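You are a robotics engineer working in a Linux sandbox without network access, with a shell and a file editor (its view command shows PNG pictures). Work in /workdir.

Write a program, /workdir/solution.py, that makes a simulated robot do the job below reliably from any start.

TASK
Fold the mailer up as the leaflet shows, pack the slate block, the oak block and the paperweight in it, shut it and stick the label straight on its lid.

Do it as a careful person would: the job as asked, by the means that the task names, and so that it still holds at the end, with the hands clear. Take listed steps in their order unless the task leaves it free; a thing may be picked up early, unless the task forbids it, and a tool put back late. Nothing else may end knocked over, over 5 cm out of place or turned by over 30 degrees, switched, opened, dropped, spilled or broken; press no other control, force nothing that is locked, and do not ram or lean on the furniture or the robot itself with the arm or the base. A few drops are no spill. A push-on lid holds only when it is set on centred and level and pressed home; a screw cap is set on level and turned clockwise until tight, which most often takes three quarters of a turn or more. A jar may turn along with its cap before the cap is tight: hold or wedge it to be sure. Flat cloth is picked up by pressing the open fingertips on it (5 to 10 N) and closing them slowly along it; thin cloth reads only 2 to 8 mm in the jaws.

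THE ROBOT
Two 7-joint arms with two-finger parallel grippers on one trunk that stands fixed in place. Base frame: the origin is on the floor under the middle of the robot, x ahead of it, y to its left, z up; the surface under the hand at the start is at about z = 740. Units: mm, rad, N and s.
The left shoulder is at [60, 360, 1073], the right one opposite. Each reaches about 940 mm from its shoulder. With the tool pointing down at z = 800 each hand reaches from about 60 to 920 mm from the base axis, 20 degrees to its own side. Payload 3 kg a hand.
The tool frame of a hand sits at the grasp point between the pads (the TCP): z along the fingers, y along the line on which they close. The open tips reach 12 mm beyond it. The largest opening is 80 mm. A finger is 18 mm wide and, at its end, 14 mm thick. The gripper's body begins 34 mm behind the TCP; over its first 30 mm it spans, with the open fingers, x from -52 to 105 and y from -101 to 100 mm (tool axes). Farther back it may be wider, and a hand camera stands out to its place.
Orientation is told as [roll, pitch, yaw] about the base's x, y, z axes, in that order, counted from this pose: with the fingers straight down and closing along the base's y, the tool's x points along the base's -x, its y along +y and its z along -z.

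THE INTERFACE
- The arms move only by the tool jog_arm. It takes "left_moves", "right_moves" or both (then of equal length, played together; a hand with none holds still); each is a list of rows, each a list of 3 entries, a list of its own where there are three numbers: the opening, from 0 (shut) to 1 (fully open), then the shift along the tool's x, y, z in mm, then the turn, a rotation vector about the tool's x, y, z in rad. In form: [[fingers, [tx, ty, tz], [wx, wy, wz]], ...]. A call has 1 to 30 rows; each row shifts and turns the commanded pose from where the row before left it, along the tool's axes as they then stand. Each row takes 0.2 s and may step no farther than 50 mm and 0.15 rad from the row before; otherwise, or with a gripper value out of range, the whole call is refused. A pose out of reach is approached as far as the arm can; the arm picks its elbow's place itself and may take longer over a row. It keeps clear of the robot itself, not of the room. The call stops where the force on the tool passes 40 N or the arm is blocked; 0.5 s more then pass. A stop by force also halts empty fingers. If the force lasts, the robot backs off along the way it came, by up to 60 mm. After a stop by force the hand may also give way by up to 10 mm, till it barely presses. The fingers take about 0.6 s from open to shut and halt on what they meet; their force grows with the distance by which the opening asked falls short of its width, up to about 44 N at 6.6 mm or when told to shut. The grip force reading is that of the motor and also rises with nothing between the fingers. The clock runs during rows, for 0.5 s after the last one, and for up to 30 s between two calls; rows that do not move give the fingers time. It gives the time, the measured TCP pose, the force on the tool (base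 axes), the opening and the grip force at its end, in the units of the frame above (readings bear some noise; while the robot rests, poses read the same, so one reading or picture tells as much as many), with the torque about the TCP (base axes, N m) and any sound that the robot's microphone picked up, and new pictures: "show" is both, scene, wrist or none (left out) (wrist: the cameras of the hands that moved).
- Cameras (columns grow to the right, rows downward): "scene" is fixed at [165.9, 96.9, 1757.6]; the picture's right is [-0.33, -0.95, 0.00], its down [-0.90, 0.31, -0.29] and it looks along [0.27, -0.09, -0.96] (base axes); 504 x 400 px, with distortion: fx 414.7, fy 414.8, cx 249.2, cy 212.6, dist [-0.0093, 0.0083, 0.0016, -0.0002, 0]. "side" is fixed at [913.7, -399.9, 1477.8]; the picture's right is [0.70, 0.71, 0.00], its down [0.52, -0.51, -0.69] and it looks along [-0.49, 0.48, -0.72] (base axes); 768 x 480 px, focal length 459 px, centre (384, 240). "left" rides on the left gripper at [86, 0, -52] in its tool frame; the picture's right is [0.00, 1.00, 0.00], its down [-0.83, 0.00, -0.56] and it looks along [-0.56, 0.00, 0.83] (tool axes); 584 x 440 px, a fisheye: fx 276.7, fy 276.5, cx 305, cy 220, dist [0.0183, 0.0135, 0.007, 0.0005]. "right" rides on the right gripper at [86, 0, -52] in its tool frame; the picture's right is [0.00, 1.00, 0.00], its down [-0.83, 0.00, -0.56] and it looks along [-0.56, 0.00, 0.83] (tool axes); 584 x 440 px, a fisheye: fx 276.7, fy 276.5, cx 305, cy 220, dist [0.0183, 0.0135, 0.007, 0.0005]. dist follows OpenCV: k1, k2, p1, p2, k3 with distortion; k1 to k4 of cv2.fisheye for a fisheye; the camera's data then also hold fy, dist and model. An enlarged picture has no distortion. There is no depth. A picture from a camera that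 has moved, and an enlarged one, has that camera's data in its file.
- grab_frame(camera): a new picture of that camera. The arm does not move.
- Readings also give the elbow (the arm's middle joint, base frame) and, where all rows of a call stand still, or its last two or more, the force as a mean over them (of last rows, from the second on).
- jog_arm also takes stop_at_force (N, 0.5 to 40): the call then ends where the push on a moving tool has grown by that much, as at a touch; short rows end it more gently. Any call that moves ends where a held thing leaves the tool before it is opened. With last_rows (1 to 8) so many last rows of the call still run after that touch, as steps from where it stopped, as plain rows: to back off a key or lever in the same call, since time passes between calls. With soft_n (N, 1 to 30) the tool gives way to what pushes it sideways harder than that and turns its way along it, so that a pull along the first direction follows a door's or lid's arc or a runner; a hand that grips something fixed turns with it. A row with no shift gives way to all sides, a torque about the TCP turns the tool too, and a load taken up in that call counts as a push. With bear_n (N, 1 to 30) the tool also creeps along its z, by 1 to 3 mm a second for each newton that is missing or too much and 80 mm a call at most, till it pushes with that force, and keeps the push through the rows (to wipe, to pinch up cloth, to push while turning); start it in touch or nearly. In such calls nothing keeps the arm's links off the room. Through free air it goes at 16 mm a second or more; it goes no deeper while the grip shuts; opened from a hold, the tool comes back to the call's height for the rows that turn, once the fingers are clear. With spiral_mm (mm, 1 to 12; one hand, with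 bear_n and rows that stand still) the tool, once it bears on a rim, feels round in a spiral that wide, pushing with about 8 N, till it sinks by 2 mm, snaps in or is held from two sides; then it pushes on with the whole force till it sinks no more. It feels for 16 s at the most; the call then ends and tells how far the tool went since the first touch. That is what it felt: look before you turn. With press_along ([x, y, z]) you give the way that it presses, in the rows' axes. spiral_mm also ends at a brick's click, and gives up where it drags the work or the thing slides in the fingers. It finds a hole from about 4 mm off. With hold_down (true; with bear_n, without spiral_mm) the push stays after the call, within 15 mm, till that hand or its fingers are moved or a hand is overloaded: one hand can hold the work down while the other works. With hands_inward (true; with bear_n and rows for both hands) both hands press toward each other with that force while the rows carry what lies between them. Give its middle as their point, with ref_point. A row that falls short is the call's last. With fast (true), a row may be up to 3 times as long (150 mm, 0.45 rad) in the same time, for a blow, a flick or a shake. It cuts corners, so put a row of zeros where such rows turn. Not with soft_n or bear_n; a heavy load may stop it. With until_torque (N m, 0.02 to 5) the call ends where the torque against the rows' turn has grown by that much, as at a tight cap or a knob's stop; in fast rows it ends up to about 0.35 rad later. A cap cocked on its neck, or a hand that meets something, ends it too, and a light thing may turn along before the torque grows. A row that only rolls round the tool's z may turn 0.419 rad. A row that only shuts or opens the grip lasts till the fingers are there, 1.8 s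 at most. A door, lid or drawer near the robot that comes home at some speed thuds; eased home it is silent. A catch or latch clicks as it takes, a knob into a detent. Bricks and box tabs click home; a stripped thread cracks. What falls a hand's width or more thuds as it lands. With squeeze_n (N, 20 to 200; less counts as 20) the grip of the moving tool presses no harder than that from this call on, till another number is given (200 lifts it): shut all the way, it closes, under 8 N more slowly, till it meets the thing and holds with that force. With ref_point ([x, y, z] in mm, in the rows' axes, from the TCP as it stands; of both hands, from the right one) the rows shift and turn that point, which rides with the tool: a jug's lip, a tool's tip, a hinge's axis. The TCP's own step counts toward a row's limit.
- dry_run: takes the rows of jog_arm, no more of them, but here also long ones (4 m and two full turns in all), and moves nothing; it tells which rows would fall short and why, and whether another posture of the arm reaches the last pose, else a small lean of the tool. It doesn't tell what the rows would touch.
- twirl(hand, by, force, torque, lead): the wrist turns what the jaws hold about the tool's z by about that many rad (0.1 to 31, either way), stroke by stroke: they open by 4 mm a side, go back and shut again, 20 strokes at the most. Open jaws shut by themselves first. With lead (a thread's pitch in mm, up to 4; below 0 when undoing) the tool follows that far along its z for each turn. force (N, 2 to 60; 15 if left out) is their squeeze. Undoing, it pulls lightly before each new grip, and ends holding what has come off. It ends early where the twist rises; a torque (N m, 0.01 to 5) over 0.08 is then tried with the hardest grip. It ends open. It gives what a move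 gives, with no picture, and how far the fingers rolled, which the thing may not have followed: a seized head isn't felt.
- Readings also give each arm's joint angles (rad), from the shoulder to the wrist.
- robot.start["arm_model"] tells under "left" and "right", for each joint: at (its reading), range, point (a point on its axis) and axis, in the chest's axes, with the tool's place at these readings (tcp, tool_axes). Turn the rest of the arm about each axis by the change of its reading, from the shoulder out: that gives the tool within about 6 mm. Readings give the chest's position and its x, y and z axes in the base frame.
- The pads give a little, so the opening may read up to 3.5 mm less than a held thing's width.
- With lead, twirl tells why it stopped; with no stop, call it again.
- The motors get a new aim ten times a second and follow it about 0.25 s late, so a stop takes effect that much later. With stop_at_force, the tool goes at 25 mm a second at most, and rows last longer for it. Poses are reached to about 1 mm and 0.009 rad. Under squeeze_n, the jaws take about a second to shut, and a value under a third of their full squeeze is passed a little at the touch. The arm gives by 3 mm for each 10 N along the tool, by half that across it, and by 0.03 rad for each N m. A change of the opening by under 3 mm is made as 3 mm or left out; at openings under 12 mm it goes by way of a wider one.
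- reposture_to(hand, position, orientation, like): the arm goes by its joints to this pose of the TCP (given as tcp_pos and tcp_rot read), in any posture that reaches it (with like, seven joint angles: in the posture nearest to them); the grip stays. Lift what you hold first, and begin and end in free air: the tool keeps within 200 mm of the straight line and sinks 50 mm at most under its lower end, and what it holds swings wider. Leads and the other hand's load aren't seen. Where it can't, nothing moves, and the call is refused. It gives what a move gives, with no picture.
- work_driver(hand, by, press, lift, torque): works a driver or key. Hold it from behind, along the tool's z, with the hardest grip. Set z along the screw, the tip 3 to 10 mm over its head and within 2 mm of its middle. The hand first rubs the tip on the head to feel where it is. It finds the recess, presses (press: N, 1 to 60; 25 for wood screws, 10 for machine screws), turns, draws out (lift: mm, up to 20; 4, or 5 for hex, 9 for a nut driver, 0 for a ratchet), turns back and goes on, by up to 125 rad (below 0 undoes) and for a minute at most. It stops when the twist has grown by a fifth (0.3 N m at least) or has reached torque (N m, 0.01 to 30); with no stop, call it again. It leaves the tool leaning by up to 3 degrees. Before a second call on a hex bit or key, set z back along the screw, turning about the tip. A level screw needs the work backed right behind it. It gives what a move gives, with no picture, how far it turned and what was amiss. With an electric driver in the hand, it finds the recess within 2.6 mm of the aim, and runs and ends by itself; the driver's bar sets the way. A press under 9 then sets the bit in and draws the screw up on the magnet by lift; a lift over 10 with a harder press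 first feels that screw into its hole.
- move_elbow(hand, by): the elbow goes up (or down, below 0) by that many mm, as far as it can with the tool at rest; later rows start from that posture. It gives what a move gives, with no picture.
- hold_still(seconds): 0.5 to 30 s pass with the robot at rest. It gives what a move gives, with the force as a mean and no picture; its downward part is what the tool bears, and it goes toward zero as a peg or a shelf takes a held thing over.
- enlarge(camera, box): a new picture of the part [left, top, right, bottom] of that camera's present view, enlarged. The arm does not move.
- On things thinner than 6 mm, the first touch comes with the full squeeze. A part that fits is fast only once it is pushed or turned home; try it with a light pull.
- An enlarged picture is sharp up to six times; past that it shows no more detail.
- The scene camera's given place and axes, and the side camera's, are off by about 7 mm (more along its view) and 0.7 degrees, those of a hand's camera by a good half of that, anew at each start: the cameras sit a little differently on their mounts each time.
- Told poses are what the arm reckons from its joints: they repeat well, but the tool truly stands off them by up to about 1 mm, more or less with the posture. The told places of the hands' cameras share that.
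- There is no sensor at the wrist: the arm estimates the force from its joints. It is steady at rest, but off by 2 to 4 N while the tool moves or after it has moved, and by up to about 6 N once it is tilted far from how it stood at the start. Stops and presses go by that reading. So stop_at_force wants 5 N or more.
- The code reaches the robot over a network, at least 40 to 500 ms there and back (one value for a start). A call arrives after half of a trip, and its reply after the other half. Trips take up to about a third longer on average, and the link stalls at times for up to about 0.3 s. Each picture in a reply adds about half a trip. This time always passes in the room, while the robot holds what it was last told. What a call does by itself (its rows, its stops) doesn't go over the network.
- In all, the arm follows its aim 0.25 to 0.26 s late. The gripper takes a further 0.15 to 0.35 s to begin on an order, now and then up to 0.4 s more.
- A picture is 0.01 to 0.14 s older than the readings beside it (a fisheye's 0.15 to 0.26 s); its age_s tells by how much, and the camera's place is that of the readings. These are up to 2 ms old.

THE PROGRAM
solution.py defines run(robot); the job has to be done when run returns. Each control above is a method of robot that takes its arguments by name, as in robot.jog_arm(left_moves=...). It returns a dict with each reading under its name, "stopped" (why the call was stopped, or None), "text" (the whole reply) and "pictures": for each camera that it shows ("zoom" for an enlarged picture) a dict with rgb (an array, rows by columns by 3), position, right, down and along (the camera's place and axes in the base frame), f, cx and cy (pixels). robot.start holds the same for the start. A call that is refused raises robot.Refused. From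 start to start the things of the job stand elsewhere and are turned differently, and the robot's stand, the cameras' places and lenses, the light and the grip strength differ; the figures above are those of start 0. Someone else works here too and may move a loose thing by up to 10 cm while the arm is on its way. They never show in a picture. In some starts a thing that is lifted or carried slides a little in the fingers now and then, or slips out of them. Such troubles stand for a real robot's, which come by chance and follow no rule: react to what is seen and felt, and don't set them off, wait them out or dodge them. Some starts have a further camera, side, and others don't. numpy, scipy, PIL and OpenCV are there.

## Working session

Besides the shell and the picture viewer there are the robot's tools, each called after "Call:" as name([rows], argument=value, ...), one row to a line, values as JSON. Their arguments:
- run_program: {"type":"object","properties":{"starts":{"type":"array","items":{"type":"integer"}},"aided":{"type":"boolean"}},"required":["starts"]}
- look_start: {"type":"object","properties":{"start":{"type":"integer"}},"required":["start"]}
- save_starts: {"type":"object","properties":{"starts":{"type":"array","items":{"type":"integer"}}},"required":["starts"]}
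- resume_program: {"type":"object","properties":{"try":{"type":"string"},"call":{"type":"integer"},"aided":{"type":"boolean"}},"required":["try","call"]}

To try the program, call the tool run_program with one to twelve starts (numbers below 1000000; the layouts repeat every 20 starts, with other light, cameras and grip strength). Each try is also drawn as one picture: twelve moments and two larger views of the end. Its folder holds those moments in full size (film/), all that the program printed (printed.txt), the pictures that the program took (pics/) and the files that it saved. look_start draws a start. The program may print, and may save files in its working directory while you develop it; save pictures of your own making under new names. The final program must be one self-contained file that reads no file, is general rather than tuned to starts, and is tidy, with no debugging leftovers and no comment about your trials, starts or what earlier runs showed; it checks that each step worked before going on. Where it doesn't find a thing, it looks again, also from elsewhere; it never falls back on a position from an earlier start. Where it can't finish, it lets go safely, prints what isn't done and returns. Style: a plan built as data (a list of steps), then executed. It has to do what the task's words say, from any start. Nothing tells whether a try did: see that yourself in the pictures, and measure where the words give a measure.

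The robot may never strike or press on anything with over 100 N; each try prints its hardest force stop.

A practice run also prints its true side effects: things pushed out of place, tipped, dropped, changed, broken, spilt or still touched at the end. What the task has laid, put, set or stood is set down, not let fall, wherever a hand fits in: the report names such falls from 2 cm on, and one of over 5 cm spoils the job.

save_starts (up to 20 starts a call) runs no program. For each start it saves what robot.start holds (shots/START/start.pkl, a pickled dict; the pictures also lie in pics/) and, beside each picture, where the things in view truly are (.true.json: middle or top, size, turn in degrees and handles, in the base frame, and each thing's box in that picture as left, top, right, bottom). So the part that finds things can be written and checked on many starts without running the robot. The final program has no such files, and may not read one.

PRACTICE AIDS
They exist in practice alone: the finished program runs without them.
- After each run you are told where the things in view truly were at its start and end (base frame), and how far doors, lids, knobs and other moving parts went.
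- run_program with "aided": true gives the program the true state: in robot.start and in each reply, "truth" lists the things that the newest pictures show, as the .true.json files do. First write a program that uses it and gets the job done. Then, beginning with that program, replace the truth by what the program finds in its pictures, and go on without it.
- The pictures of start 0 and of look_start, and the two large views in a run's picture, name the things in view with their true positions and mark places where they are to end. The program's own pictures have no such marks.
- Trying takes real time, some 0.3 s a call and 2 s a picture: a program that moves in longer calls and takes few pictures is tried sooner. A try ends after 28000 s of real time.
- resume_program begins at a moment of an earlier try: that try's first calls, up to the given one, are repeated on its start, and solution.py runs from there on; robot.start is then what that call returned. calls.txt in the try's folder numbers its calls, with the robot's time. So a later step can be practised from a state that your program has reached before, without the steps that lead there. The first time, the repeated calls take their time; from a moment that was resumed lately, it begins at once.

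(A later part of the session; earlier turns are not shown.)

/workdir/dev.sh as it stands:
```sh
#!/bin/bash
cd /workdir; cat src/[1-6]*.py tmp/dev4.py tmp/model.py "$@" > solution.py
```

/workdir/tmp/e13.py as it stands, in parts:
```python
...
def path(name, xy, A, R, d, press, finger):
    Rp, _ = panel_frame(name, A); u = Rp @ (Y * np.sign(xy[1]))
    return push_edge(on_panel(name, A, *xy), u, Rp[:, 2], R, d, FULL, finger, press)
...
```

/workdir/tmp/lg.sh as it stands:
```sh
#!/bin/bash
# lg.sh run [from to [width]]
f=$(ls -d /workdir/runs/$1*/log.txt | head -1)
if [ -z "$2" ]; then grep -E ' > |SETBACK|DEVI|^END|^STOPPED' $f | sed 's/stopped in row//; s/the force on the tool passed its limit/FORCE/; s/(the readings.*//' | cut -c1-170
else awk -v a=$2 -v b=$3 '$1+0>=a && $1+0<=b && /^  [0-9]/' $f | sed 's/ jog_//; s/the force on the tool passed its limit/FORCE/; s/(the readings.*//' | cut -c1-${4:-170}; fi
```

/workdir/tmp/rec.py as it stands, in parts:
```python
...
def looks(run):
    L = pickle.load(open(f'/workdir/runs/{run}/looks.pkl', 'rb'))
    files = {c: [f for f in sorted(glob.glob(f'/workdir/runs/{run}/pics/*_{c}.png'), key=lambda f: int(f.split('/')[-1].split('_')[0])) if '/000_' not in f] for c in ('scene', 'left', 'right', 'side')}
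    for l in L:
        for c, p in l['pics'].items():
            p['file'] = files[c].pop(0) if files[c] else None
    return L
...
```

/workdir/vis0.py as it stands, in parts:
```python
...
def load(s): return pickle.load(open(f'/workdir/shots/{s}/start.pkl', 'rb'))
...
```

```bash
cd /workdir; tmp/lg.sh 112_start220 640 670 230; ls runs/112_start220/pics | tail -20; tmp/lg.sh 112_start237 | tail -12
```

```text
  640 1R repo t=1371 [lLw=89 lI=86] m[447, 31, 741],-88,0 l[1,3,-1]w80 r[-1,3,-2]w80
  641 1R repo t=1374 [lLw=89 lI=86] m[447, 31, 741],-88,0 l[2,2,-3]w80 r[-1,0,-2]w80
  642 1R t=1376 [lI=86 lLw=89] m[447, 31, 741],-88,0 l[0,3,-1]w30@[-352.0,46.9,153.4] r[-1,2,-1]w80
  644 3M t=1378 [lI=86 lLw=89] m[447, 31, 741],-88,0 l[2,2,-1]w30@[-356.0,63.5,113.4] r[0,1,-1]w80
  645 4M t=1380 [lI=86 lLw=89] m[447, 31, 741],-88,0 l[2,2,-1]w30@[-362.6,85.6,77.4] r[0,1,0]w80
  646 5M t=1385 [lI=86 lLw=89] m[447, 31, 741],-88,0 l[2,2,-2]w30@[-364.6,92.2,101.3] r[0,1,-1]w80
  647 6M t=1386 [lI=86 lLw=89] m[447, 31, 741],-88,0 l[2,2,-4]w0@[-364.9,91.9,101.5] r[-1,1,0]w80
  648 8M t=1390 [lI=86 lLw=89] m[447, 31, 741],-88,0 l[0,1,-2]w0@[-370.8,114.0,158.4] r[-1,1,0]w80
  649 9M t=1392 [lLw=89 lI=86] m[447, 31, 741],-88,0 l[1,2,0]w0@[-359.6,74.7,222.6] r[-1,1,0]w80
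  651 13R repo t=1396 [lLw=89 lI=86 L=92 B=90] m[447, 31, 741],-88,0 l[2,-1,-1]w0 r[1,1,-3]w80
  652 13R repo t=1398 [L=92 lLw=89 lI=86 B=90 rT=92 K=88] m[447, 31, 741],-88,0 l[2,2,0]w0 r[0,1,-2]w80
  653 13R repo t=1402 [L=92 lT=93 B=90 rLw=88 K=88 F=90 rI=88] m[447, 31, 741],-88,0 l[1,1,-1]w0 r[0,0,-2]w80
  654 13R t=1404 [L=92 B=90 rLw=88 K=88 F=90 lT=93 rI=88] m[447, 31, 741],-88,0 l[1,3,-2]w0@[15.1,9.3,150.2] r[0,1,-3]w80
  655 14R repo t=1406 [L=92 B=90 rLw=88 K=88 F=90 lT=93 rI=88] m[447, 31, 741],-88,0 l[0,2,-1]w0 r[-1,0,-1]w80
  656 14R t=1408 [L=92 B=90 rLw=88 K=88 F=90 lT=93 rI=88] m[447, 31, 741],-88,0 l[0,3,-1]w0 r[-1,0,-2]w16@[51.0,105.4,246.5]
  658 15C t=1410 [L=92 K=88 F=90 rLw=88 B=90 lT=93 rI=88] m[447, 31, 741],-88,0 l[2,2,-1]w0@[15.0,-12.7,152.6] r[0,0,-2]w16
  659 15C t=1414 [L=91 K=88 F=90 rLw=88 rI=88 B=90 lT=93] m[447, 31, 741],-88,0 l[1,2,-3]w0@[14.7,-32.6,104.6] r[1,0,-1]w16
  660 16M t=1415 [L=91 K=88 F=90 rLw=88 rI=88 B=90 lT=93] m[447, 31, 741],-88,0 l[-1,2,-2]w0@[14.9,-35.5,94.8] r[1,1,-1]w16
  661 17M t=1417 [L=91 K=88 F=90 B=90 rLw=88 rI=88] m[446, 31, 741],-88,0 l[1,3,-2]w0 r[-1,0,-2]w16@[30.6,61.0,111.4]
  662 18M t=1419 [L=91 B=90 K=88 F=90 rLw=88 rI=88] m[446, 31, 741],-88,0 l[0,3,-2]w0 r[-1,1,-1]w16@[19.0,35.7,91.8]
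  663 19T t=1421 [L=91 B=90 K=88 F=90 rLw=88 rI=88] m[446, 31, 741],-88,0 l[0,2,-2]w0 r[0,1,-3]w16@[19.0,35.9,85.3]
  664 20P t=1422 [L=91 B=90 K=88 F=90 rLw=88 rI=88] m[446, 31, 741],-88,0 l[0,2,-2]w0 r[2,3,-10]w15@[18.7,36.1,85.2]
  665 20P t=1423 [L=91 B=90 K=88 F=90 rLw=88 rI=88] m[446, 31, 741],-88,0 l[0,3,-2]w0 r[0,1,-10]w16@[18.7,36.1,85.1]
  666 22M t=1424 [L=91 B=91 K=88 F=90 rLw=88 rI=88] m[446, 31, 741],-88,0 l[1,4,-1]w16@[14.8,-28.9,99.3] r[0,1,-9]w16
  667 23M t=1428 [L=91 B=91 F=90 K=88 rLw=88 rI=88] m[446, 31, 741],-88,0 l[1,1,-2]w16@[14.7,-64.6,99.8] r[0,1,-8]w16
  668 24M t=1430 [L=91 B=91 rLw=88 rI=88 K=88 F=90] m[446, 31, 741],-88,0 l[0,2,-2]w16@[15.6,-132.8,163.0] r[0,1,-8]w16
  669 25M t=1432 SLOW124 [L=91 B=91 rLw=88 rI=88 K=88 F=90] m[446, 31, 741],-88,0 l[0,2,-1]w16 r[0,1,-1]w16@[18.7,35.4,98.8]
  670 26M t=1434 SLOW152 [F=90 K=88 B=91 L=91 rLw=88 rI=88] m[446, 31, 741],-88,0 l[0,2,-1]w16 r[-1,2,0]w16@[54.7,112.2,170.4]
728_right.json
728_right.png
731_scene.json
731_scene.png
732_left.json
732_left.png
733_right.json
733_right.png
736_scene.json
736_scene.png
737_left.json
737_left.png
738_right.json
738_right.png
741_scene.json
741_scene.png
742_left.json
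742_left.png
743_right.json
743_right.png
562 t=1281 (460,33,-90) [F=89 B=89 L=36 K=40 rI=90 lI=90] > crease the left wing  -1,r,l m=25 (1r 0s)
589 t=1336 (455,33,-90) [F=89 B=89 L=26 K=41 rI=90 lI=90 lLw=41] > crease the right wing  1,l,r m=14 (1r 0s)
614 t=1386 (460,33,-90) [F=89 B=89 L=25 K=42 rI=90 rLw=41 lI=90 lLw=41] > put the wings in  1,l,r m=25 (1r 0s)
628 t=1416 (453,34,-91) [F=89 B=89 L=41 K=42 rI=90 rLw=88 lI=90 lLw=88] > shut the lid  -1,r,l m=25 (1r 0s)
665 t=1487 (446,35,-88) [F=89 B=89 L=91 K=90 rI=90 rLw=88 lI=90 lLw=88] > lay the label on  1,r,l,0,0,25 m=14 (1r 0s)
705 t=1572 (445,36,-88) [F=89 B=89 L=91 K=90 rI=90 rLw=88 lI=90 lLw=88] > press the label down  l,-90 m=25 (1r 0s)
   SETBACK call 707 step 1R: reposture_to was refused: the controller broke the call off; the robot may have moved
710 t=1580 (445,36,-88) [F=89 B=89 L=91 K=90 rI=90 rLw=88 lI=90 lLw=88] > press the label down  r,-90 m=25 (2r 0s)
   SETBACK call 712 step 1R: reposture_to was refused: the controller broke the call off; the robot may have moved
715 t=1588 (445,36,-88) [F=89 B=89 L=91 K=90 rI=90 rLw=88 lI=90 lLw=88] > press the label down  l,-65 m=25 (3r 0s)
   SETBACK call 717 step 1R: reposture_to was refused: the controller broke the call off; the robot may have moved
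720 t=1596 (445,36,-88) [F=89 B=89 L=91 K=90 rI=90 rLw=88 lI=90 lLw=88] > press the label down  r,-65 m=25 (4r 0s)
```

```bash
cd /workdir; cat tmp/dev4.py; cat tmp/mk.py; cat tmp/m.py
```

```text
# ---------------------------------------------------------------- development harness (logging only; the truth is never used to act)
np.set_printoptions(precision=1, suppress=True, linewidth=200)
import time, pickle
def things(r):
    t = r.get('truth') or []
    if isinstance(t, dict): t = t['things']
    return {x['name']: x for x in t}
def place_of(t): return Place(*t['centre'][:2], t['yaw'])
SHORT = {'left':'l','right':'r','front':'F','back':'B','wall':'','ear':'e','outer':'O','inner':'I','top':'T','lid':'L','wing':'w','tuck':'K','flap':'','mailer':''}
KEY = {'F': 'front', 'B': 'back', 'L': 'lid', 'K': 'tuck'}
for c, s in (('r', 1), ('l', -1)):
    KEY.update({c + 'Fe': ('front ear', s), c + 'Be': ('back ear', s), c + 'O': ('outer', s), c + 'T': ('rim', s), c + 'I': ('inner', s), c + 'Lw': ('wing', s)})
YEK = {v: k for k, v in KEY.items()}
def short(r): return {''.join(SHORT.get(w, w) for w in n.split()): x['now'] for n, x in things(r).items() if 'now' in x and n.startswith('mailer')}
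def brief(a): return ' '.join(f'{YEK[k]}={v:.0f}' for k, v in a.items() if k in YEK and abs(v) > 2.5 and not (abs(v - 90) < 4 and isinstance(k, tuple) and k[0] != 'wing' and a.get(('inner', k[1]), 0) > 80 and k[0] != 'inner'))
def pl(p): return f'({p.x:.0f},{p.y:.0f},{wrapped(p.yaw):.0f})' if p else None
LOG = open('log.txt', 'w')
def log(*a): print(*a, file=LOG, flush=True)
LOUD = [False]
def say(*a):
    log(*a)
    if LOUD[0]: print(*a)
_call = Arms.call
CALLS, LINK, THINGS, STEP, JOBS, RECORDS = [0], {}, {}, [''], [], []
def call(self, name, **kw):
    before = self.joints(); poses = {h: self.pose(h) for h in HANDS}; CALLS[0] += 1; began = time.time()
    try: _call(self, name, **kw)
    except Setback as e: log(f'  {CALLS[0]} {STEP[0]} REFUSED {e}'); raise
    THINGS.update(things(self.last))
    if name == 'grab_frame': return
    for h in HANDS:
        q = np.array(kw['like']) if kw.get('hand') == h and 'like' in kw else None
        if kw.get(h + '_moves') and not self.last['stopped']:
            (p, R), q = poses[h], before[h]
            for o, d, w in kw[h + '_moves']:
                p = p + R @ d; R = R @ Rotation.from_rotvec(w).as_matrix(); q = LINK[h].follow(q[None], p, R)[0][0]
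        if q is not None and abs(q - self.joints()[h]).max() > .3:
            log(f"   DEVIATES {CALLS[0]} {name} {h} from {before[h].round(2).tolist()} model {q.round(2).tolist()} real {self.joints()[h].round(2).tolist()}")
    notes = [l for l in self.last['text'].split('\n') if not l.startswith(('t:', 'left_', 'right_', 'chest', 'stopped in', 'left joints', 'right joints', 'truth', 'picture', 'stops so far')) and l.strip()]
    m = things(self.last).get('mailer'); w = JOBS[0].world; ref = place_of(THINGS['mailer']) if 'mailer' in THINGS else w.mailer if w else BASE
    log(f"  {CALLS[0]} {STEP[0]} {name[:4]} t={self.last['t']:.0f} " + (f"SLOW{time.time() - began:.0f} " if time.time() - began > 8 else '') + (f"[{brief({KEY[k]: v for k, v in short(self.last).items()})}] m{np.round(m['centre']).astype(int).tolist()},{m['yaw']:.0f},{m['tilt']} " if m else '')
        + ' '.join(f"{h[0]}{np.round(self.push(h)).astype(int).tolist()}w{self.width(h):.0f}" + (f"@{ref.local(self.pose(h)[0]).round(1).tolist()}" if kw.get(h + '_moves') else '') for h in HANDS).replace(', ', ',') + (' NOTE ' + ' / '.join(notes)[:200] if notes else ''))
Arms.call = call
def execute(self, steps, postures=None):
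    self.put_backs, self.arms.heard = {}, ''
    for index, step in enumerate(steps):
        self.posture = postures.get(index) if postures else None; STEP[0] = f'{index}{type(step).__name__[0]}'
        try: getattr(self, type(step).__name__.lower())(*step)
        except Setback as e:
            say(f'   SETBACK call {CALLS[0]} step {STEP[0]}: {str(e)[:150]}'); raise
Job.execute = execute
_rehearse, _next = Planner.rehearse, Planner.next_plan
WAYS = {}
def rehearse(self, world, task, way, at_least):
    plan = _rehearse(self, world, task, way, at_least); WAYS[id(plan.steps)] = ','.join(str(v)[:1] if isinstance(v, str) else str(v) for v in way.values()); WAYS['n'] = WAYS.get('n', 0) + 1; return plan
def next_plan(self, world, stage, stuck=()):
    if stuck: say("   STUCK", stuck); return _next(self, world, stage, stuck)
    pickle.dump(dict(world=plain(world), errors=JOBS[0].eyes.errors), open(f'w{CALLS[0]}.pkl', 'wb'))
    t = time.process_time(); WAYS.clear(); plan = _next(self, world, stage)
    if plan:
        to = pl(plan.outcome.mailer) if plan.name.startswith('slide') else [pl(p) for n, p in plan.outcome.blocks.items() if n in plan.name] if 'aside' in plan.name else ''
        err = ''
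        if 'mailer' in THINGS:
            T = place_of(THINGS['mailer']); d = T.local(world.mailer.origin)[:2]
            if np.hypot(*d) > 2 or abs(T.turn_to(world.mailer)) > 1.2: err = f' ERR{d.round(1).tolist()},{T.turn_to(world.mailer):.1f}'
        say(f"{CALLS[0]} t={self.arms.last['t']:.0f} {pl(world.mailer)}{err} [{brief(world.angles)}] > {plan.name} {to} {WAYS[id(plan.steps)]} m={plan.margin:.0f} ({WAYS['n']}r {time.process_time() - t:.0f}s)")
        if plan.margin < 14:
            class J: arms, linkages = self.arms, self.linkages
            for line in explain(J, plan.steps, plan.postures, world.fixtures(), cKDTree(world.mailer.points(mailer_points(world.angles)))): log('      ', line)
            log('       hands vs boxes', [round(float(clearance(plan.reach, [b]))) for b in world.fixtures()])
    return plan
Planner.rehearse, Planner.next_plan = rehearse, next_plan
def plain(w):
    def p(v): return ('place', v.x, v.y, v.yaw, v is NOWHERE) if isinstance(v, Place) else {k: p(x) for k, x in v.items()} if isinstance(v, dict) else v
    return {k: p(v) for k, v in vars(w).items()}
def unplain(d):
    def p(v): return (NOWHERE if v[4] else Place(*v[1:4])) if isinstance(v, tuple) and v[:1] == ('place',) else {k: p(x) for k, x in v.items()} if isinstance(v, dict) else v
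    w = World(**p(d)); w.leaflet = Place(w.leaflet.x, w.leaflet.y, w.leaflet.yaw, lean=LEAFLET_LEAN); return w
_views, _interpret, _look = Eyes.views, interpret, Eyes.look
def views(self, cameras=CAMERAS):
    pics = {}
    out = []
    for c in cameras:
        out += _views(self, [c]); p = dict(self.arms.last['pictures'][c]); p.pop('rgb', None); p['call'] = CALLS[0]; pics[c] = p
    RECORDS.append(dict(tag='views', pics=pics, joints=self.arms.joints(), widths={h: self.arms.width(h) for h in HANDS}, things=dict(THINGS), errors=dict(self.errors), step=STEP[0], frame=(JOBS[0].frame.x, JOBS[0].frame.y, JOBS[0].frame.yaw)))
    pickle.dump(RECORDS, open('looks.pkl', 'wb'))
    return out
def interpret(views, likely, other, strict):
    RECORDS[-1].update(likely=plain(likely), other=plain(other), count=len(views)); pickle.dump(RECORDS, open('looks.pkl', 'wb'))
    try: w = _interpret(views, likely, other, strict)
    except Setback as e: say(f'   SETBACK look {len(RECORDS) - 1}: {e}'); raise
    log(f'   look {len(RECORDS) - 1}', {n[0]: pl(p) for n, p in w.blocks.items()}, 'feeder', pl(w.feeder), f'filled {w.filled:.0f}', 'label', pl(w.label), {n[0]: pl(place_of(THINGS[n])) for n in (*BLOCKS, 'label') if n in THINGS} or '')
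    return w
Eyes.views = views
def noted(name):
    f = getattr(Eyes, name)
    def g(self, *a):
        seen = f(self, *a); n = a[1] if len(a) > 2 else 'label'
        log(f'   {name} {len(RECORDS) - 1}', pl(a[-1]), '->', pl(seen), pl(place_of(THINGS[n])) if n in THINGS else ''); return seen
    setattr(Eyes, name, g)
noted('block_under'); noted('label_under')
_init = Job.__init__
def init(self, robot):
    if 'arm_model' not in robot.start: robot.start['arm_model'] = pickle.loads(MODEL)
    _init(self, robot); LINK.update(self.linkages); THINGS.update(things(robot.start)); JOBS[:] = [self]
Job.__init__ = init
_label_end = Eyes.label_end
def label_end(self, hand, frame, expected, along):
    s = _label_end(self, hand, frame, expected, along); t = THINGS.get('label'); other = HANDS[hand == 'left']
    p, A = self.arms.pose(other)
    say(f'   label_end {len(RECORDS) - 1} {s}', t and f"true {(t['centre'] - p) @ frame.axes @ LABEL_PADS[:, 2] - 39.5:.1f} tilt {t['tilt']}"); return s
Eyes.label_end = label_end
"""python3 tmp/mk.py RUN CALL [snippet]: dev build whose restore(robot) gives a Job with the world saved at that call"""
import sys,os,glob
run,call=sys.argv[1:3]
d=glob.glob(f'/workdir/runs/{run}*')[0]
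s=f"\nSAVED = pickle.loads({open(f'{d}/w{call}.pkl','rb').read()!r})\n"+f'''
def restore(robot):
    job = Job(robot); LOUD[0] = True; CALLS[0] = {call}
    job.world = unplain(SAVED['world']); job.eyes.errors.update(SAVED['errors']); job.eyes.survey = lambda j: j.world
    return job
def do(job, steps, after=None):
    t = Task('t', None, lambda world: steps, [{{}}], replace); p = _rehearse(job.planner, job.world, t, {{}}, -300); say('margin', p.margin)
    for i, step in enumerate(steps):
        job.posture = p.postures.get(i); STEP[0] = f'{{i}}{{type(step).__name__[0]}}'
        getattr(job, type(step).__name__.lower())(*step)
        if after: after(i, step)
def run(robot):
    job = restore(robot)
    if 'STOP' in globals():
        undone = job.undone
        job.undone = lambda: [u for u in undone()] if any(t.name == STOP for _, t in undone()) else []
    try: job.work()
    except Setback as e: say('STOPPED', e)
'''
s+=''.join(open(f).read() if os.path.exists(f) else f+'\n' for f in sys.argv[3:])
open('/workdir/tmp/_snip.py','w').write(s); os.system('/workdir/dev.sh tmp/_snip.py')
import sys,cv2,numpy as np,glob
# usage: m.py cols scale files...
cols=int(sys.argv[1]); sc=float(sys.argv[2]); fs=sys.argv[3:]
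I=[cv2.imread(f) for f in fs]
h=max(i.shape[0] for i in I); w=max(i.shape[1] for i in I)
O=[]
for f,i in zip(fs,I):
    o=np.zeros((h,w,3),np.uint8); o[:i.shape[0],:i.shape[1]]=i
    o=cv2.resize(o,None,fx=sc,fy=sc,interpolation=cv2.INTER_AREA if sc<1 else cv2.INTER_CUBIC)
    cv2.putText(o,f.split('/')[-1][:-4],(3,14),0,0.45,(0,255,255),1); O.append(o)
while len(O)%cols: O.append(O[0]*0)
cv2.imwrite('/workdir/tmp/a.png',np.vstack([np.hstack(O[i:i+cols]) for i in range(0,len(O),cols)]))
```

```bash
cd /workdir; ls runs/112_start220/pics | grep -E '^(65[6-9]|66|67|68)' | grep png; ls runs/112_start237/pics | grep -E '^(68|69|70)' | grep png; tmp/lg.sh 112_start237 680 705 200; grep -l SLOW runs/*/log.txt | while read f; do echo $f $(grep -c SLOW $f) $(grep -o 'SLOW[0-9]*' $f | sed 's/SLOW//' | sort -n | tail -1); done
```

```text
684_scene.png
685_left.png
686_right.png
709_scene.png
  680 13R t=1525 [L=92 B=91 rLw=88 F=89 lT=93 rI=87] m[447, 35, 741],-87,0 l[-1,1,3]w0@[14.7,6.8,149.6] r[0,-2,-1]w80
  681 14R repo t=1528 [L=92 B=91 rLw=88 F=89 lT=93 rI=87] m[447, 35, 741],-87,0 l[-1,1,4]w0 r[2,-2,0]w80
  682 14R t=1530 [L=92 B=91 rLw=88 F=89 lT=93 rI=87] m[447, 35, 741],-87,0 l[0,1,4]w0 r[2,-2,0]w17@[52.1,102.1,246.4]
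  684 15C t=1532 [L=92 F=89 rLw=88 lT=93 B=91 rI=87] m[447, 35, 741],-87,0 l[-2,1,4]w0@[14.3,-16.2,153.3] r[2,-2,0]w17
  685 15C t=1536 [L=92 F=89 rLw=88 rI=87 B=91 lT=93 lLw=88] m[447, 35, 741],-87,0 l[-1,1,2]w0@[14.2,-36.4,104.5] r[2,-2,0]w17
  686 16M t=1538 [L=92 F=89 rLw=88 rI=87 B=91 lT=93 lLw=88] m[447, 35, 741],-87,0 l[-2,1,2]w0@[14.1,-38.7,94.7] r[2,-2,0]w17
  687 17M t=1540 [L=92 F=89 B=91 rLw=88 rI=87 lT=93] m[447, 35, 741],-87,0 l[-1,1,2]w0 r[2,-2,-1]w17@[30.1,57.4,112.2]
  688 18M t=1542 [L=92 B=91 F=89 rLw=88 rI=87 lT=93] m[447, 35, 741],-87,0 l[-2,1,2]w0 r[2,0,1]w17@[18.5,31.9,91.4]
  689 19T t=1544 [L=92 B=91 F=89 rLw=88 rI=87 lLw=88] m[447, 35, 741],-87,0 l[-1,1,2]w0 r[2,0,0]w17@[18.4,32.3,84.1]
  690 20P t=1545 [L=92 B=91 F=89 rLw=88 rI=87 lLw=88] m[447, 35, 741],-87,0 l[-2,1,2]w0 r[3,0,-7]w16@[18.1,32.5,84.0]
  691 22M t=1547 [L=92 B=91 F=89 rLw=88 rI=87 lLw=88] m[446, 35, 741],-87,0 l[-1,1,2]w16@[14.3,-32.1,100.4] r[2,0,-7]w17
  692 23M t=1551 [L=92 B=91 F=89 rLw=88 rI=87 lLw=88] m[446, 35, 741],-87,0 l[-2,0,4]w16@[13.2,-67.9,100.1] r[2,0,-7]w17
  693 24M t=1554 [L=92 B=91 rLw=88 rI=87 F=89 lLw=88] m[446, 35, 741],-87,0 l[-3,0,4]w16@[12.0,-135.6,164.2] r[2,0,-7]w16
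  694 25M t=1555 SLOW110 [L=92 B=91 rLw=88 rI=87 F=89 lT=93] m[446, 35, 741],-87,0 l[-3,0,4]w16 r[2,-2,1]w17@[19.0,32.8,97.4]
  695 26M t=1557 SLOW213 [F=89 B=91 L=92 rLw=88 rI=87 lT=93] m[446, 35, 741],-87,0 l[-3,1,4]w16 r[1,0,0]w17@[56.2,109.5,168.2]
  696 29R t=1559 SLOW188 [B=91 L=92 rLw=88 rI=87 lT=93 lBe=90] m[446, 35, 741],-87,0 l[-2,1,4]w16@[11.5,-135.6,300.9] r[1,0,0]w17
  697 29R repo t=1561 SLOW252 [B=91 L=92 rLw=88 rI=87 lT=93 lBe=90] m[446, 35, 741],-87,0 l[-2,0,1]w16 r[2,-1,0]w17
  698 29R repo t=1564 SLOW257 [B=91 L=92 rLw=88 rI=87 lT=93 lBe=90] m[446, 35, 741],-87,0 l[-4,1,1]w16 r[2,0,0]w17
  699 29R t=1565 SLOW225 [B=91 L=92 rLw=88 rI=87 lT=93 lBe=90] m[446, 35, 741],-87,0 l[-4,1,1]w80@[-285.5,-1.4,320.0] r[2,0,0]w17
  700 30R t=1567 SLOW177 [L=92 B=91 rLw=88 rI=87 lT=93 lLw=88] m[446, 35, 741],-87,0 l[-4,1,0]w80 r[2,-2,0]w17@[55.6,110.0,299.9]
  701 30R repo t=1570 SLOW336 [lLw=88 rT=94 lI=87] m[446, 35, 741],-87,0 l[-3,2,1]w80 r[0,-2,0]w17
  702 30R t=1572 SLOW223 [lLw=88 rT=94 lI=87] m[446, 35, 741],-87,0 l[-3,2,1]w80 r[0,-2,0]w80@[323.5,-33.3,319.8]
runs/089_start100/log.txt 2 13
runs/089_start109/log.txt 2 10
runs/089_start111/log.txt 2 10
runs/089_start115/log.txt 2 10
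runs/089_start116/log.txt 1 10
runs/089_start119/log.txt 1 9
runs/090_start121/log.txt 11 271
runs/090_start123/log.txt 1 9
runs/090_start124/log.txt 1 9
runs/090_start134/log.txt 1 8
runs/106_start137/log.txt 1 8
runs/106_start138/log.txt 1 8
runs/106_start140/log.txt 1 8
runs/106_start141/log.txt 1 8
runs/109_start154/log.txt 1 8
runs/112_start209/log.txt 4 10
runs/112_start220/log.txt 13 279
runs/112_start221/log.txt 3 10
runs/112_start223/log.txt 3 12
runs/112_start224/log.txt 1 8
runs/112_start227/log.txt 2 13
runs/112_start229/log.txt 3 12
runs/112_start230/log.txt 1 10
runs/112_start232/log.txt 1 9
runs/112_start234/log.txt 7 9
runs/112_start237/log.txt 14 336
runs/112_start238/log.txt 1 10
```

```bash
cd /workdir; ls runs/112_start220/pics | grep png | tail -42 | tr '\n' ' '; echo; ls runs/112_start237/pics | grep png | tail -32| tr '\n' ' '; echo; for r in runs/1{06,07,08,09,12}_start*; do echo $r $(grep -A3 -E 'label_end' $r/log.txt 2>/dev/null | grep label_end | tail -1) $(grep -E ' 22M ' $r/log.txt 2>/dev/null| tail -1 | sed 's/.*m\[/m[/'); done
```

```text
489_right.png 492_right.png 509_scene.png 510_left.png 511_right.png 515_right.png 531_scene.png 532_left.png 533_right.png 560_scene.png 561_left.png 562_right.png 581_scene.png 582_left.png 583_right.png 608_scene.png 609_left.png 610_right.png 632_scene.png 633_left.png 634_right.png 646_scene.png 647_left.png 648_right.png 684_scene.png 685_left.png 686_right.png 690_left.png 697_left.png 704_right.png 726_scene.png 727_left.png 728_right.png 731_scene.png 732_left.png 733_right.png 736_scene.png 737_left.png 738_right.png 741_scene.png 742_left.png 743_right.png 
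587_left.png 588_right.png 606_scene.png 607_left.png 608_right.png 633_scene.png 634_left.png 635_right.png 658_scene.png 659_left.png 660_right.png 672_scene.png 673_left.png 674_right.png 709_scene.png 710_left.png 711_right.png 715_left.png 722_left.png 729_right.png 750_scene.png 751_left.png 752_right.png 755_scene.png 756_left.png 757_right.png 760_scene.png 761_left.png 762_right.png 765_scene.png 766_left.png 767_right.png 
runs/106_start137 label_end 37 -0.4612260448799968 true 0.3 tilt 50 m[534, 31, 741],-76,0 l[3,-2,1]w16@[14.8,-27.0,98.7] r[2,2,-8]w16
runs/106_start138 label_end 35 1.5830799333693397 true 3.9 tilt 50 m[504, 85, 741],-84,0 l[3,-2,3]w16@[16.5,-29.0,99.7] r[2,0,-8]w16
runs/106_start140 label_end 34 3.853476741058721 true 2.9 tilt 50 m[448, 30, 741],-86,0 l[0,-1,1]w16@[14.2,-31.4,100.7] r[0,1,-5]w16
runs/106_start141 label_end 34 3.7880113245011104 true 2.8 tilt 50 m[458, 73, 741],-82,0 l[2,0,2]w16@[14.7,-31.2,100.3] r[0,0,-12]w16
runs/106_start144 label_end 34 1.2440277907210797 true 0.1 tilt 50 m[481, 2, 741],-87,0 l[-2,0,-2]w17@[15.6,-28.3,99.2] r[0,-2,-10]w16
runs/106_start145 label_end 34 1.30478071230034 true 2.9 tilt 50 m[519, 120, 741],-91,0 l[1,0,-1]w16@[14.8,-29.0,98.6] r[0,-2,-8]w16
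runs/106_start146 label_end 31 -1.79426638038901 true -0.2 tilt 50 m[450, 65, 741],-86,0 l[0,-1,1]w16@[17.5,-25.3,98.1] r[-4,-1,-10]w16
runs/106_start147 label_end 35 2.5999209880053398 true 3.7 tilt 50 m[512, 39, 741],-82,0 l[0,-1,1]w16@[15.9,-28.1,99.7] r[2,3,-7]w16
runs/106_start149 label_end 42 1.6275144393728735 true 3.1 tilt 50 m[478, 72, 741],-89,0 l[-3,-1,4]w16@[16.4,-29.5,99.9] r[2,-2,-9]w16
runs/106_start150 label_end 35 -7.196470187570659 true -7.5 tilt 50 m[460, 67, 741],-86,0 l[1,-2,-1]w16@[15.0,-21.1,96.7] r[0,-1,-10]w16
runs/106_start152 label_end 34 8.45717863360709 true 6.9 tilt 50 m[459, 72, 741],-83,0 l[0,-3,-1]w16@[16.0,-33.2,101.5] r[2,3,-6]w16
runs/106_start154 label_end 33 -2.290054899914627 true -1.4 tilt 50 m[475, 83, 741],-100,0 l[2,0,2]w67@[-22.5,-21.6,141.0] r[-1,0,-4]w56
runs/107_start149
runs/108_start100 m[475, 34, 741],-88,0 l[1,1,1]w66@[-21.3,-23.0,141.2] r[2,-1,1]w56
runs/109_start154
runs/112_start209 m[460, 100, 742],-78,0 l[-1,-5,1]w20@[-183.2,0.2,84.4] r[1,-2,-2]w3
runs/112_start220 label_end 36 3.6526256220913176 true 3.0 tilt 50 m[446, 31, 741],-88,0 l[1,4,-1]w16@[14.8,-28.9,99.3] r[0,1,-9]w16
runs/112_start221 label_end 33 2.1130643584736086 true 0.3 tilt 50 m[511, 69, 741],-87,0 l[-2,-2,3]w16@[15.3,-28.9,98.7] r[2,0,-9]w16
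runs/112_start223 label_end 41 3.986372712145186 true 3.6 tilt 50 m[537, 137, 741],-101,0 l[0,2,1]w16@[15.3,-31.6,99.7] r[2,-1,-7]w16
runs/112_start224 label_end 41 1.4069324837347037 true 2.2 tilt 50 m[476, 5, 741],-90,0 l[0,0,0]w16@[15.3,-28.4,97.9] r[-3,3,-7]w16
runs/112_start227 m[556, 70, 742],-78,0 l[0,0,-2]w19@[-184.3,0.4,85.1] r[0,1,-2]w3
runs/112_start229 m[444, 141, 742],-102,0 l[0,0,-1]w3 r[2,-2,0]w20@[184.7,1.0,84.7]
runs/112_start230 label_end 35 2.2426980305319146 true 4.3 tilt 50 m[462, 34, 741],-86,0 l[1,2,-1]w16@[17.4,-29.4,99.8] r[1,1,-12]w15
runs/112_start232 label_end 35 -0.7435979142009309 true 0.8 tilt 50 m[489, 32, 741],-90,0 l[0,-2,2]w16@[15.6,-28.4,99.1] r[0,0,-6]w16
runs/112_start234 label_end 33 0.9890097873706113 true 0.4 tilt 50 m[470, 52, 741],-87,0 l[2,0,1]w16@[12.8,-26.1,99.6] r[1,-1,-6]w16
runs/112_start237 label_end 38 3.718442059391961 true 3.7 tilt 50 m[446, 35, 741],-87,0 l[-1,1,2]w16@[14.3,-32.1,100.4] r[2,0,-7]w17
runs/112_start238 m[506, 88, 742],-78,0 l[1,1,2]w20@[-185.7,-1.4,83.8] r[-1,-2,0]w3
```

```bash
cd /workdir; python3 - <<'E'
import cv2,numpy as np
fs=['runs/112_start220/pics/726_scene.png','runs/112_start237/pics/750_scene.png']
O=[]
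for f in fs:
    i=cv2.imread(f); O.append(i)
cv2.imwrite('tmp/a.png',cv2.resize(np.hstack(O),None,fx=1.8,fy=1.8,interpolation=cv2.INTER_CUBIC))
E
python3 tmp/m.py 2 1.3 runs/112_start220/pics/727_left.png runs/112_start220/pics/728_right.png runs/112_start237/pics/751_left.png runs/112_start237/pics/752_right.png
```

```text
(no output)
```

View /workdir/tmp/a.png

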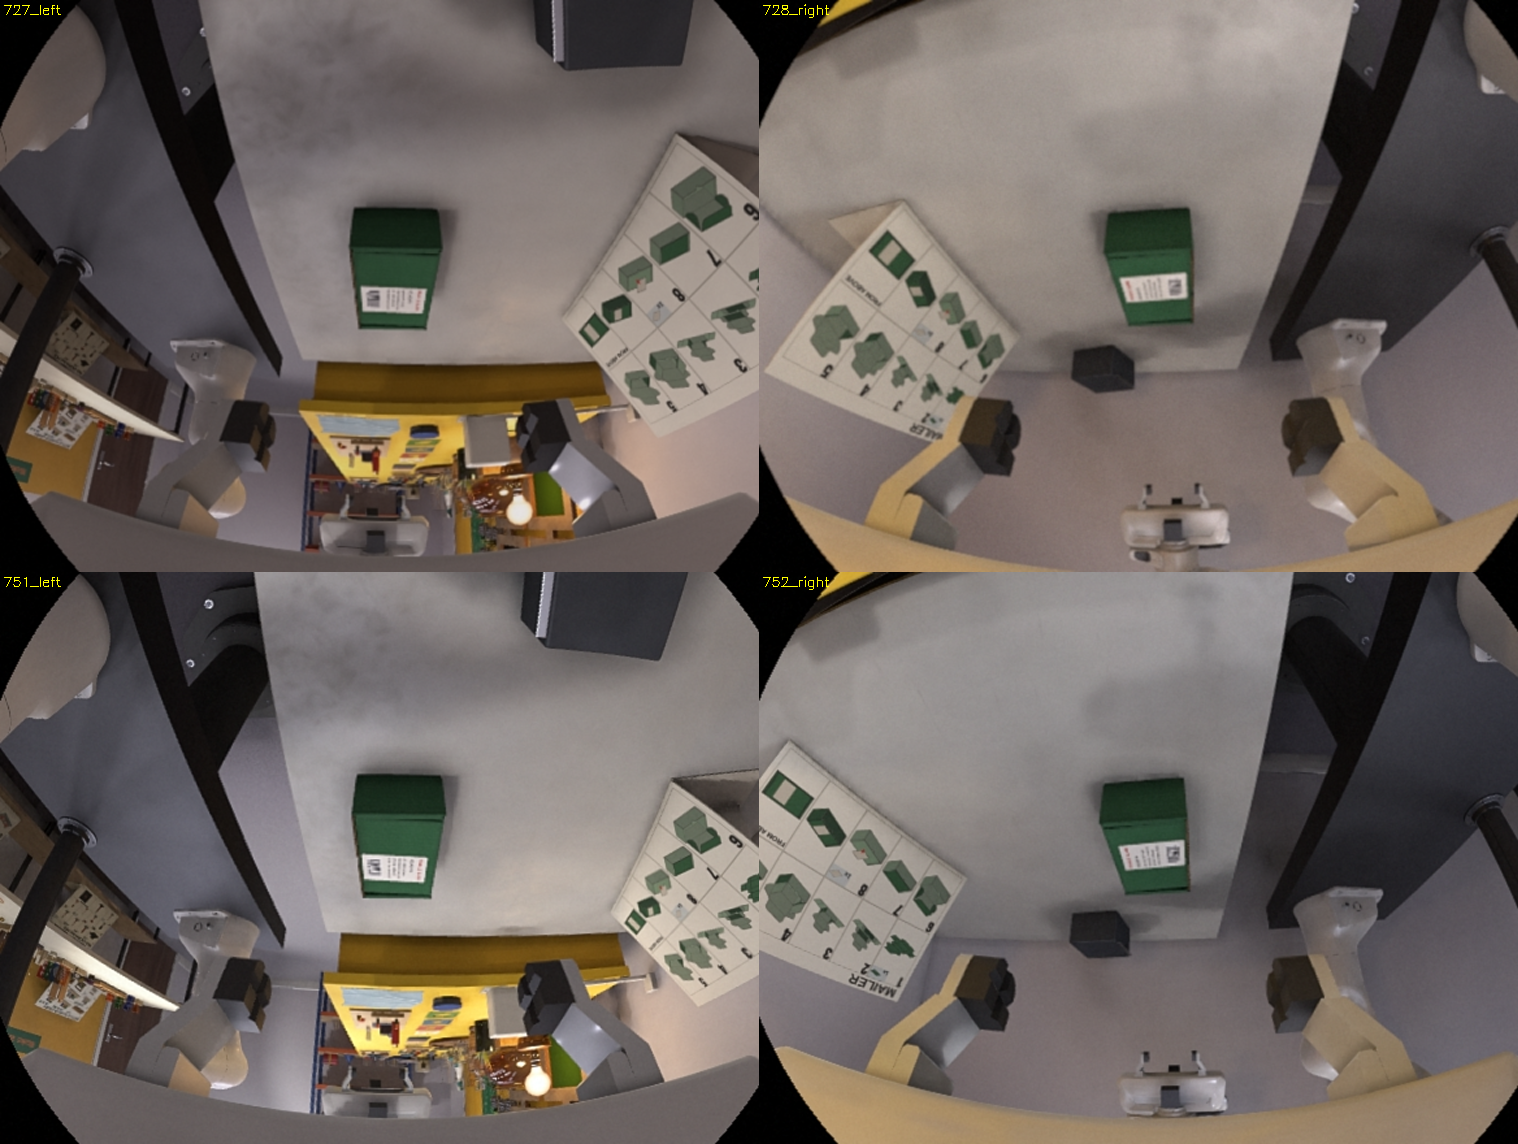

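```bash
cd /workdir; cat > tmp/l1.py <<'E'
import glob,pickle,numpy as np,os,re
for d in sorted(glob.glob('runs/*_start*')):
    f=d+'/looks.pkl'
    if not os.path.exists(f) or int(d[5:8])<84: continue
    try: R=pickle.load(open(f,'rb'))
    except Exception as e: continue
    log=open(d+'/log.txt').read()
    slow=max([int(x) for x in re.findall(r'SLOW(\d+)',log)]+[0])
    for r in R:
        t=r.get('things',{})
        if 'label' in t and 'mailer' in t and abs(t['label']['centre'][2]-808)<5 and np.hypot(*(np.subtract(t['label']['centre'],t['mailer']['centre'])[:2]))<60:
            a=np.radians(t['mailer']['yaw']); dd=np.subtract(t['label']['centre'],t['mailer']['centre'])
            way=re.findall(r'lay the label on\s+(\S+)',log)
            print(d,slow,'x %.1f y %.1f z %.1f'%(dd[0]*np.cos(a)+dd[1]*np.sin(a),-dd[0]*np.sin(a)+dd[1]*np.cos(a),t['label']['centre'][2]),'dyaw %.1f'%(t['label']['yaw']-t['mailer']['yaw']),t['label']['tilt'],t['label'].get('size'),way[-1:],t.get('mailer lid',{}).get('now')); break
E
python3 tmp/l1.py
```

```text
runs/084_start22 0 x 15.8 y 1.2 z 808.0 dyaw 0.0 3 [60.0, 85.0, 0.0] [] 91.5
runs/084_start27 0 x 16.1 y 2.4 z 808.0 dyaw 0.0 2 [60.0, 85.0, 0.0] [] 91.5
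runs/084_start33 0 x 15.3 y 2.7 z 808.0 dyaw 0.0 2 [60.0, 85.0, 0.0] [] 91.5
runs/084_start38 0 x 15.9 y 2.7 z 808.0 dyaw 0.0 2 [60.0, 85.0, 0.0] [] 91.5
runs/084_start44 0 x 13.9 y -1.7 z 808.0 dyaw 2.0 2 [60.0, 85.0, 0.0] [] 91.5
runs/085_start1 0 x 14.0 y 0.3 z 808.0 dyaw 0.0 3 [60.0, 85.0, 0.0] ['-1,r,l,25,25'] 91.5
runs/085_start2 0 x 13.2 y 4.5 z 809.0 dyaw 0.0 2 [60.0, 85.0, 0.0] ['1,r,l,0,45'] 90.5
runs/085_start5 0 x 16.4 y 2.0 z 810.0 dyaw 0.0 0 [60.0, 85.0, 0.0] ['1,r,l,0,45'] 89.0
runs/088_start104 0 x 13.9 y -1.2 z 808.0 dyaw 0.0 2 [60.0, 85.0, 0.0] ['1,r,l,18,-22,25'] 91.3
runs/088_start106 0 x 16.9 y -2.5 z 808.0 dyaw 1.0 3 [60.0, 85.0, 0.0] ['1,r,l,18,0,45'] 91.5
runs/088_start107 0 x 17.4 y 3.5 z 808.0 dyaw -1.0 2 [60.0, 85.0, 0.0] ['1,r,l,0,0,45'] 91.5
runs/088_start110 0 x 16.1 y 1.6 z 808.0 dyaw 0.0 2 [60.0, 85.0, 0.0] ['1,r,l,0,0,45'] 91.1
runs/088_start114 0 x 15.3 y -0.6 z 809.0 dyaw 0.0 2 [60.0, 85.0, 0.0] ['1,r,l,18,-22,25'] 90.9
runs/088_start118 0 x 17.1 y 1.1 z 808.0 dyaw 0.0 2 [60.0, 85.0, 0.0] ['1,r,l,0,0,25'] 91.3
runs/089_start100 13 x 13.0 y -1.2 z 809.0 dyaw 1.0 2 [60.0, 85.0, 0.0] ['-1,r,l,18,0,25'] 91.4
runs/089_start109 10 x 16.9 y -2.9 z 808.0 dyaw 1.0 2 [60.0, 85.0, 0.0] ['1,l,r,0,0,25'] 91.4
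runs/089_start111 10 x 16.9 y -1.5 z 808.0 dyaw 0.0 2 [60.0, 85.0, 0.0] ['1,r,l,18,-22,25'] 91.5
runs/089_start115 10 x 14.8 y -6.5 z 808.0 dyaw -1.0 3 [60.0, 85.0, 0.0] ['1,r,l,0,0,25'] 91.5
runs/089_start116 10 x 16.0 y -1.6 z 808.0 dyaw 0.0 3 [60.0, 85.0, 0.0] ['1,r,l,18,-22,25'] 91.4
runs/089_start119 9 x 15.1 y 1.2 z 808.0 dyaw 0.0 3 [60.0, 85.0, 0.0] ['1,r,l,0,0,25'] 91.5
runs/090_start121 271 x 15.1 y -9.6 z 809.0 dyaw 0.0 1 [60.0, 85.0, 0.0] ['1,r,l,18,0,45'] 91.5
runs/090_start122 0 x 14.4 y 3.5 z 810.0 dyaw 1.0 0 [60.0, 85.0, 0.0] ['1,r,l,0,0,45'] 89.1
runs/090_start123 9 x 17.0 y 1.7 z 809.0 dyaw -1.0 1 [60.0, 85.0, 0.0] ['1,r,l,0,0,45'] 89.8
runs/090_start124 9 x 14.3 y 4.0 z 809.0 dyaw -1.0 2 [60.0, 85.0, 0.0] ['1,r,l,18,-22,25'] 90.7
runs/090_start127 0 x 15.4 y 3.4 z 808.0 dyaw 0.0 3 [60.0, 85.0, 0.0] ['1,r,l,0,0,45'] 91.5
runs/090_start128 0 x 16.0 y 2.7 z 808.0 dyaw 0.0 3 [60.0, 85.0, 0.0] ['1,r,l,0,0,25'] 91.5
runs/090_start130 0 x 17.4 y -17.6 z 808.0 dyaw -1.0 3 [60.0, 85.0, 0.0] ['1,r,l,18,0,25'] 91.5
runs/090_start133 0 x 17.1 y 1.4 z 810.0 dyaw 0.0 1 [60.0, 85.0, 0.0] ['1,r,l,0,0,45'] 89.7
runs/100_start130 0 x 15.2 y 4.5 z 808.0 dyaw 0.0 2 [60.0, 85.0, 0.0] ['1,r,l,0,0,25'] 91.4
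runs/103_start130 0 x 16.1 y 3.4 z 808.0 dyaw -1.0 2 [60.0, 85.0, 0.0] ['1,r,l,0,0,25'] 91.5
runs/104_start130 0 x 14.1 y 1.5 z 808.0 dyaw -1.0 3 [60.0, 85.0, 0.0] ['1,r,l,18,-22,25'] 91.5
runs/105_start130 0 x 16.0 y 0.4 z 808.0 dyaw 0.0 3 [60.0, 85.0, 0.0] ['1,r,l,18,-22,25'] 91.5
runs/106_start137 8 x 14.1 y -1.4 z 808.0 dyaw 0.0 3 [60.0, 85.0, 0.0] ['1,r,l,0,0,45'] 91.5
runs/106_start138 8 x 15.1 y 0.4 z 809.0 dyaw 1.0 2 [60.0, 85.0, 0.0] ['1,r,l,0,0,45'] 91.3
runs/106_start140 8 x 14.8 y -3.0 z 808.0 dyaw 0.0 3 [60.0, 85.0, 0.0] ['1,r,l,0,0,25'] 91.5
runs/106_start141 8 x 14.7 y -3.1 z 808.0 dyaw -1.0 3 [60.0, 85.0, 0.0] ['1,r,l,0,0,25'] 91.5
runs/106_start144 0 x 16.8 y -4.9 z 808.0 dyaw 0.0 3 [60.0, 85.0, 0.0] ['1,r,l,0,-22,45'] 91.5
runs/106_start145 0 x 16.0 y 0.3 z 809.0 dyaw -1.0 2 [60.0, 85.0, 0.0] ['1,r,l,0,-22,45'] 91.1
runs/106_start146 0 x 17.2 y 1.8 z 810.0 dyaw -1.0 1 [60.0, 85.0, 0.0] ['1,r,l,0,-22,25'] 90.1
runs/106_start147 0 x 16.3 y 0.7 z 809.0 dyaw 0.0 2 [60.0, 85.0, 0.0] ['1,r,l,0,0,45'] 90.9
runs/106_start149 0 x 17.9 y -3.3 z 808.0 dyaw 0.0 3 [60.0, 85.0, 0.0] ['1,r,l,0,0,45'] 91.5
runs/106_start150 0 x 16.0 y -1.1 z 809.0 dyaw -1.0 2 [60.0, 85.0, 0.0] ['1,r,l,0,0,25'] 90.9
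runs/106_start152 0 x 13.8 y -2.7 z 809.0 dyaw 2.0 2 [60.0, 85.0, 0.0] ['1,r,l,0,-22,45'] 90.6
runs/106_start154 0 x 15.3 y -0.3 z 808.0 dyaw -1.0 3 [60.0, 85.0, 0.0] ['1,l,r,0,0,25'] 91.5
runs/112_start220 279 x 13.0 y -1.5 z 809.0 dyaw 0.0 2 [60.0, 85.0, 0.0] ['1,r,l,0,0,25'] 91.2
runs/112_start221 10 x 13.9 y -2.7 z 808.0 dyaw 3.0 2 [60.0, 85.0, 0.0] ['-1,r,l,0,22,45'] 91.5
runs/112_start223 12 x 16.1 y -4.0 z 808.0 dyaw 0.0 3 [60.0, 85.0, 0.0] ['1,r,l,0,0,45'] 91.5
runs/112_start224 8 x 17.0 y -0.0 z 808.0 dyaw -1.0 3 [60.0, 85.0, 0.0] ['1,r,l,0,-22,45'] 91.5
runs/112_start230 10 x 20.0 y -0.4 z 808.0 dyaw 1.0 3 [60.0, 85.0, 0.0] ['1,r,l,0,0,25'] 91.5
runs/112_start232 9 x 16.0 y -4.0 z 808.0 dyaw 1.0 3 [60.0, 85.0, 0.0] ['1,r,l,0,-22,25'] 91.5
runs/112_start234 9 x 12.0 y -0.6 z 808.0 dyaw 1.0 2 [60.0, 85.0, 0.0] ['1,r,l,18,-22,45'] 91.4
runs/112_start237 336 x 15.8 y -4.8 z 808.0 dyaw -1.0 3 [60.0, 85.0, 0.0] ['1,r,l,0,0,25'] 91.5
```

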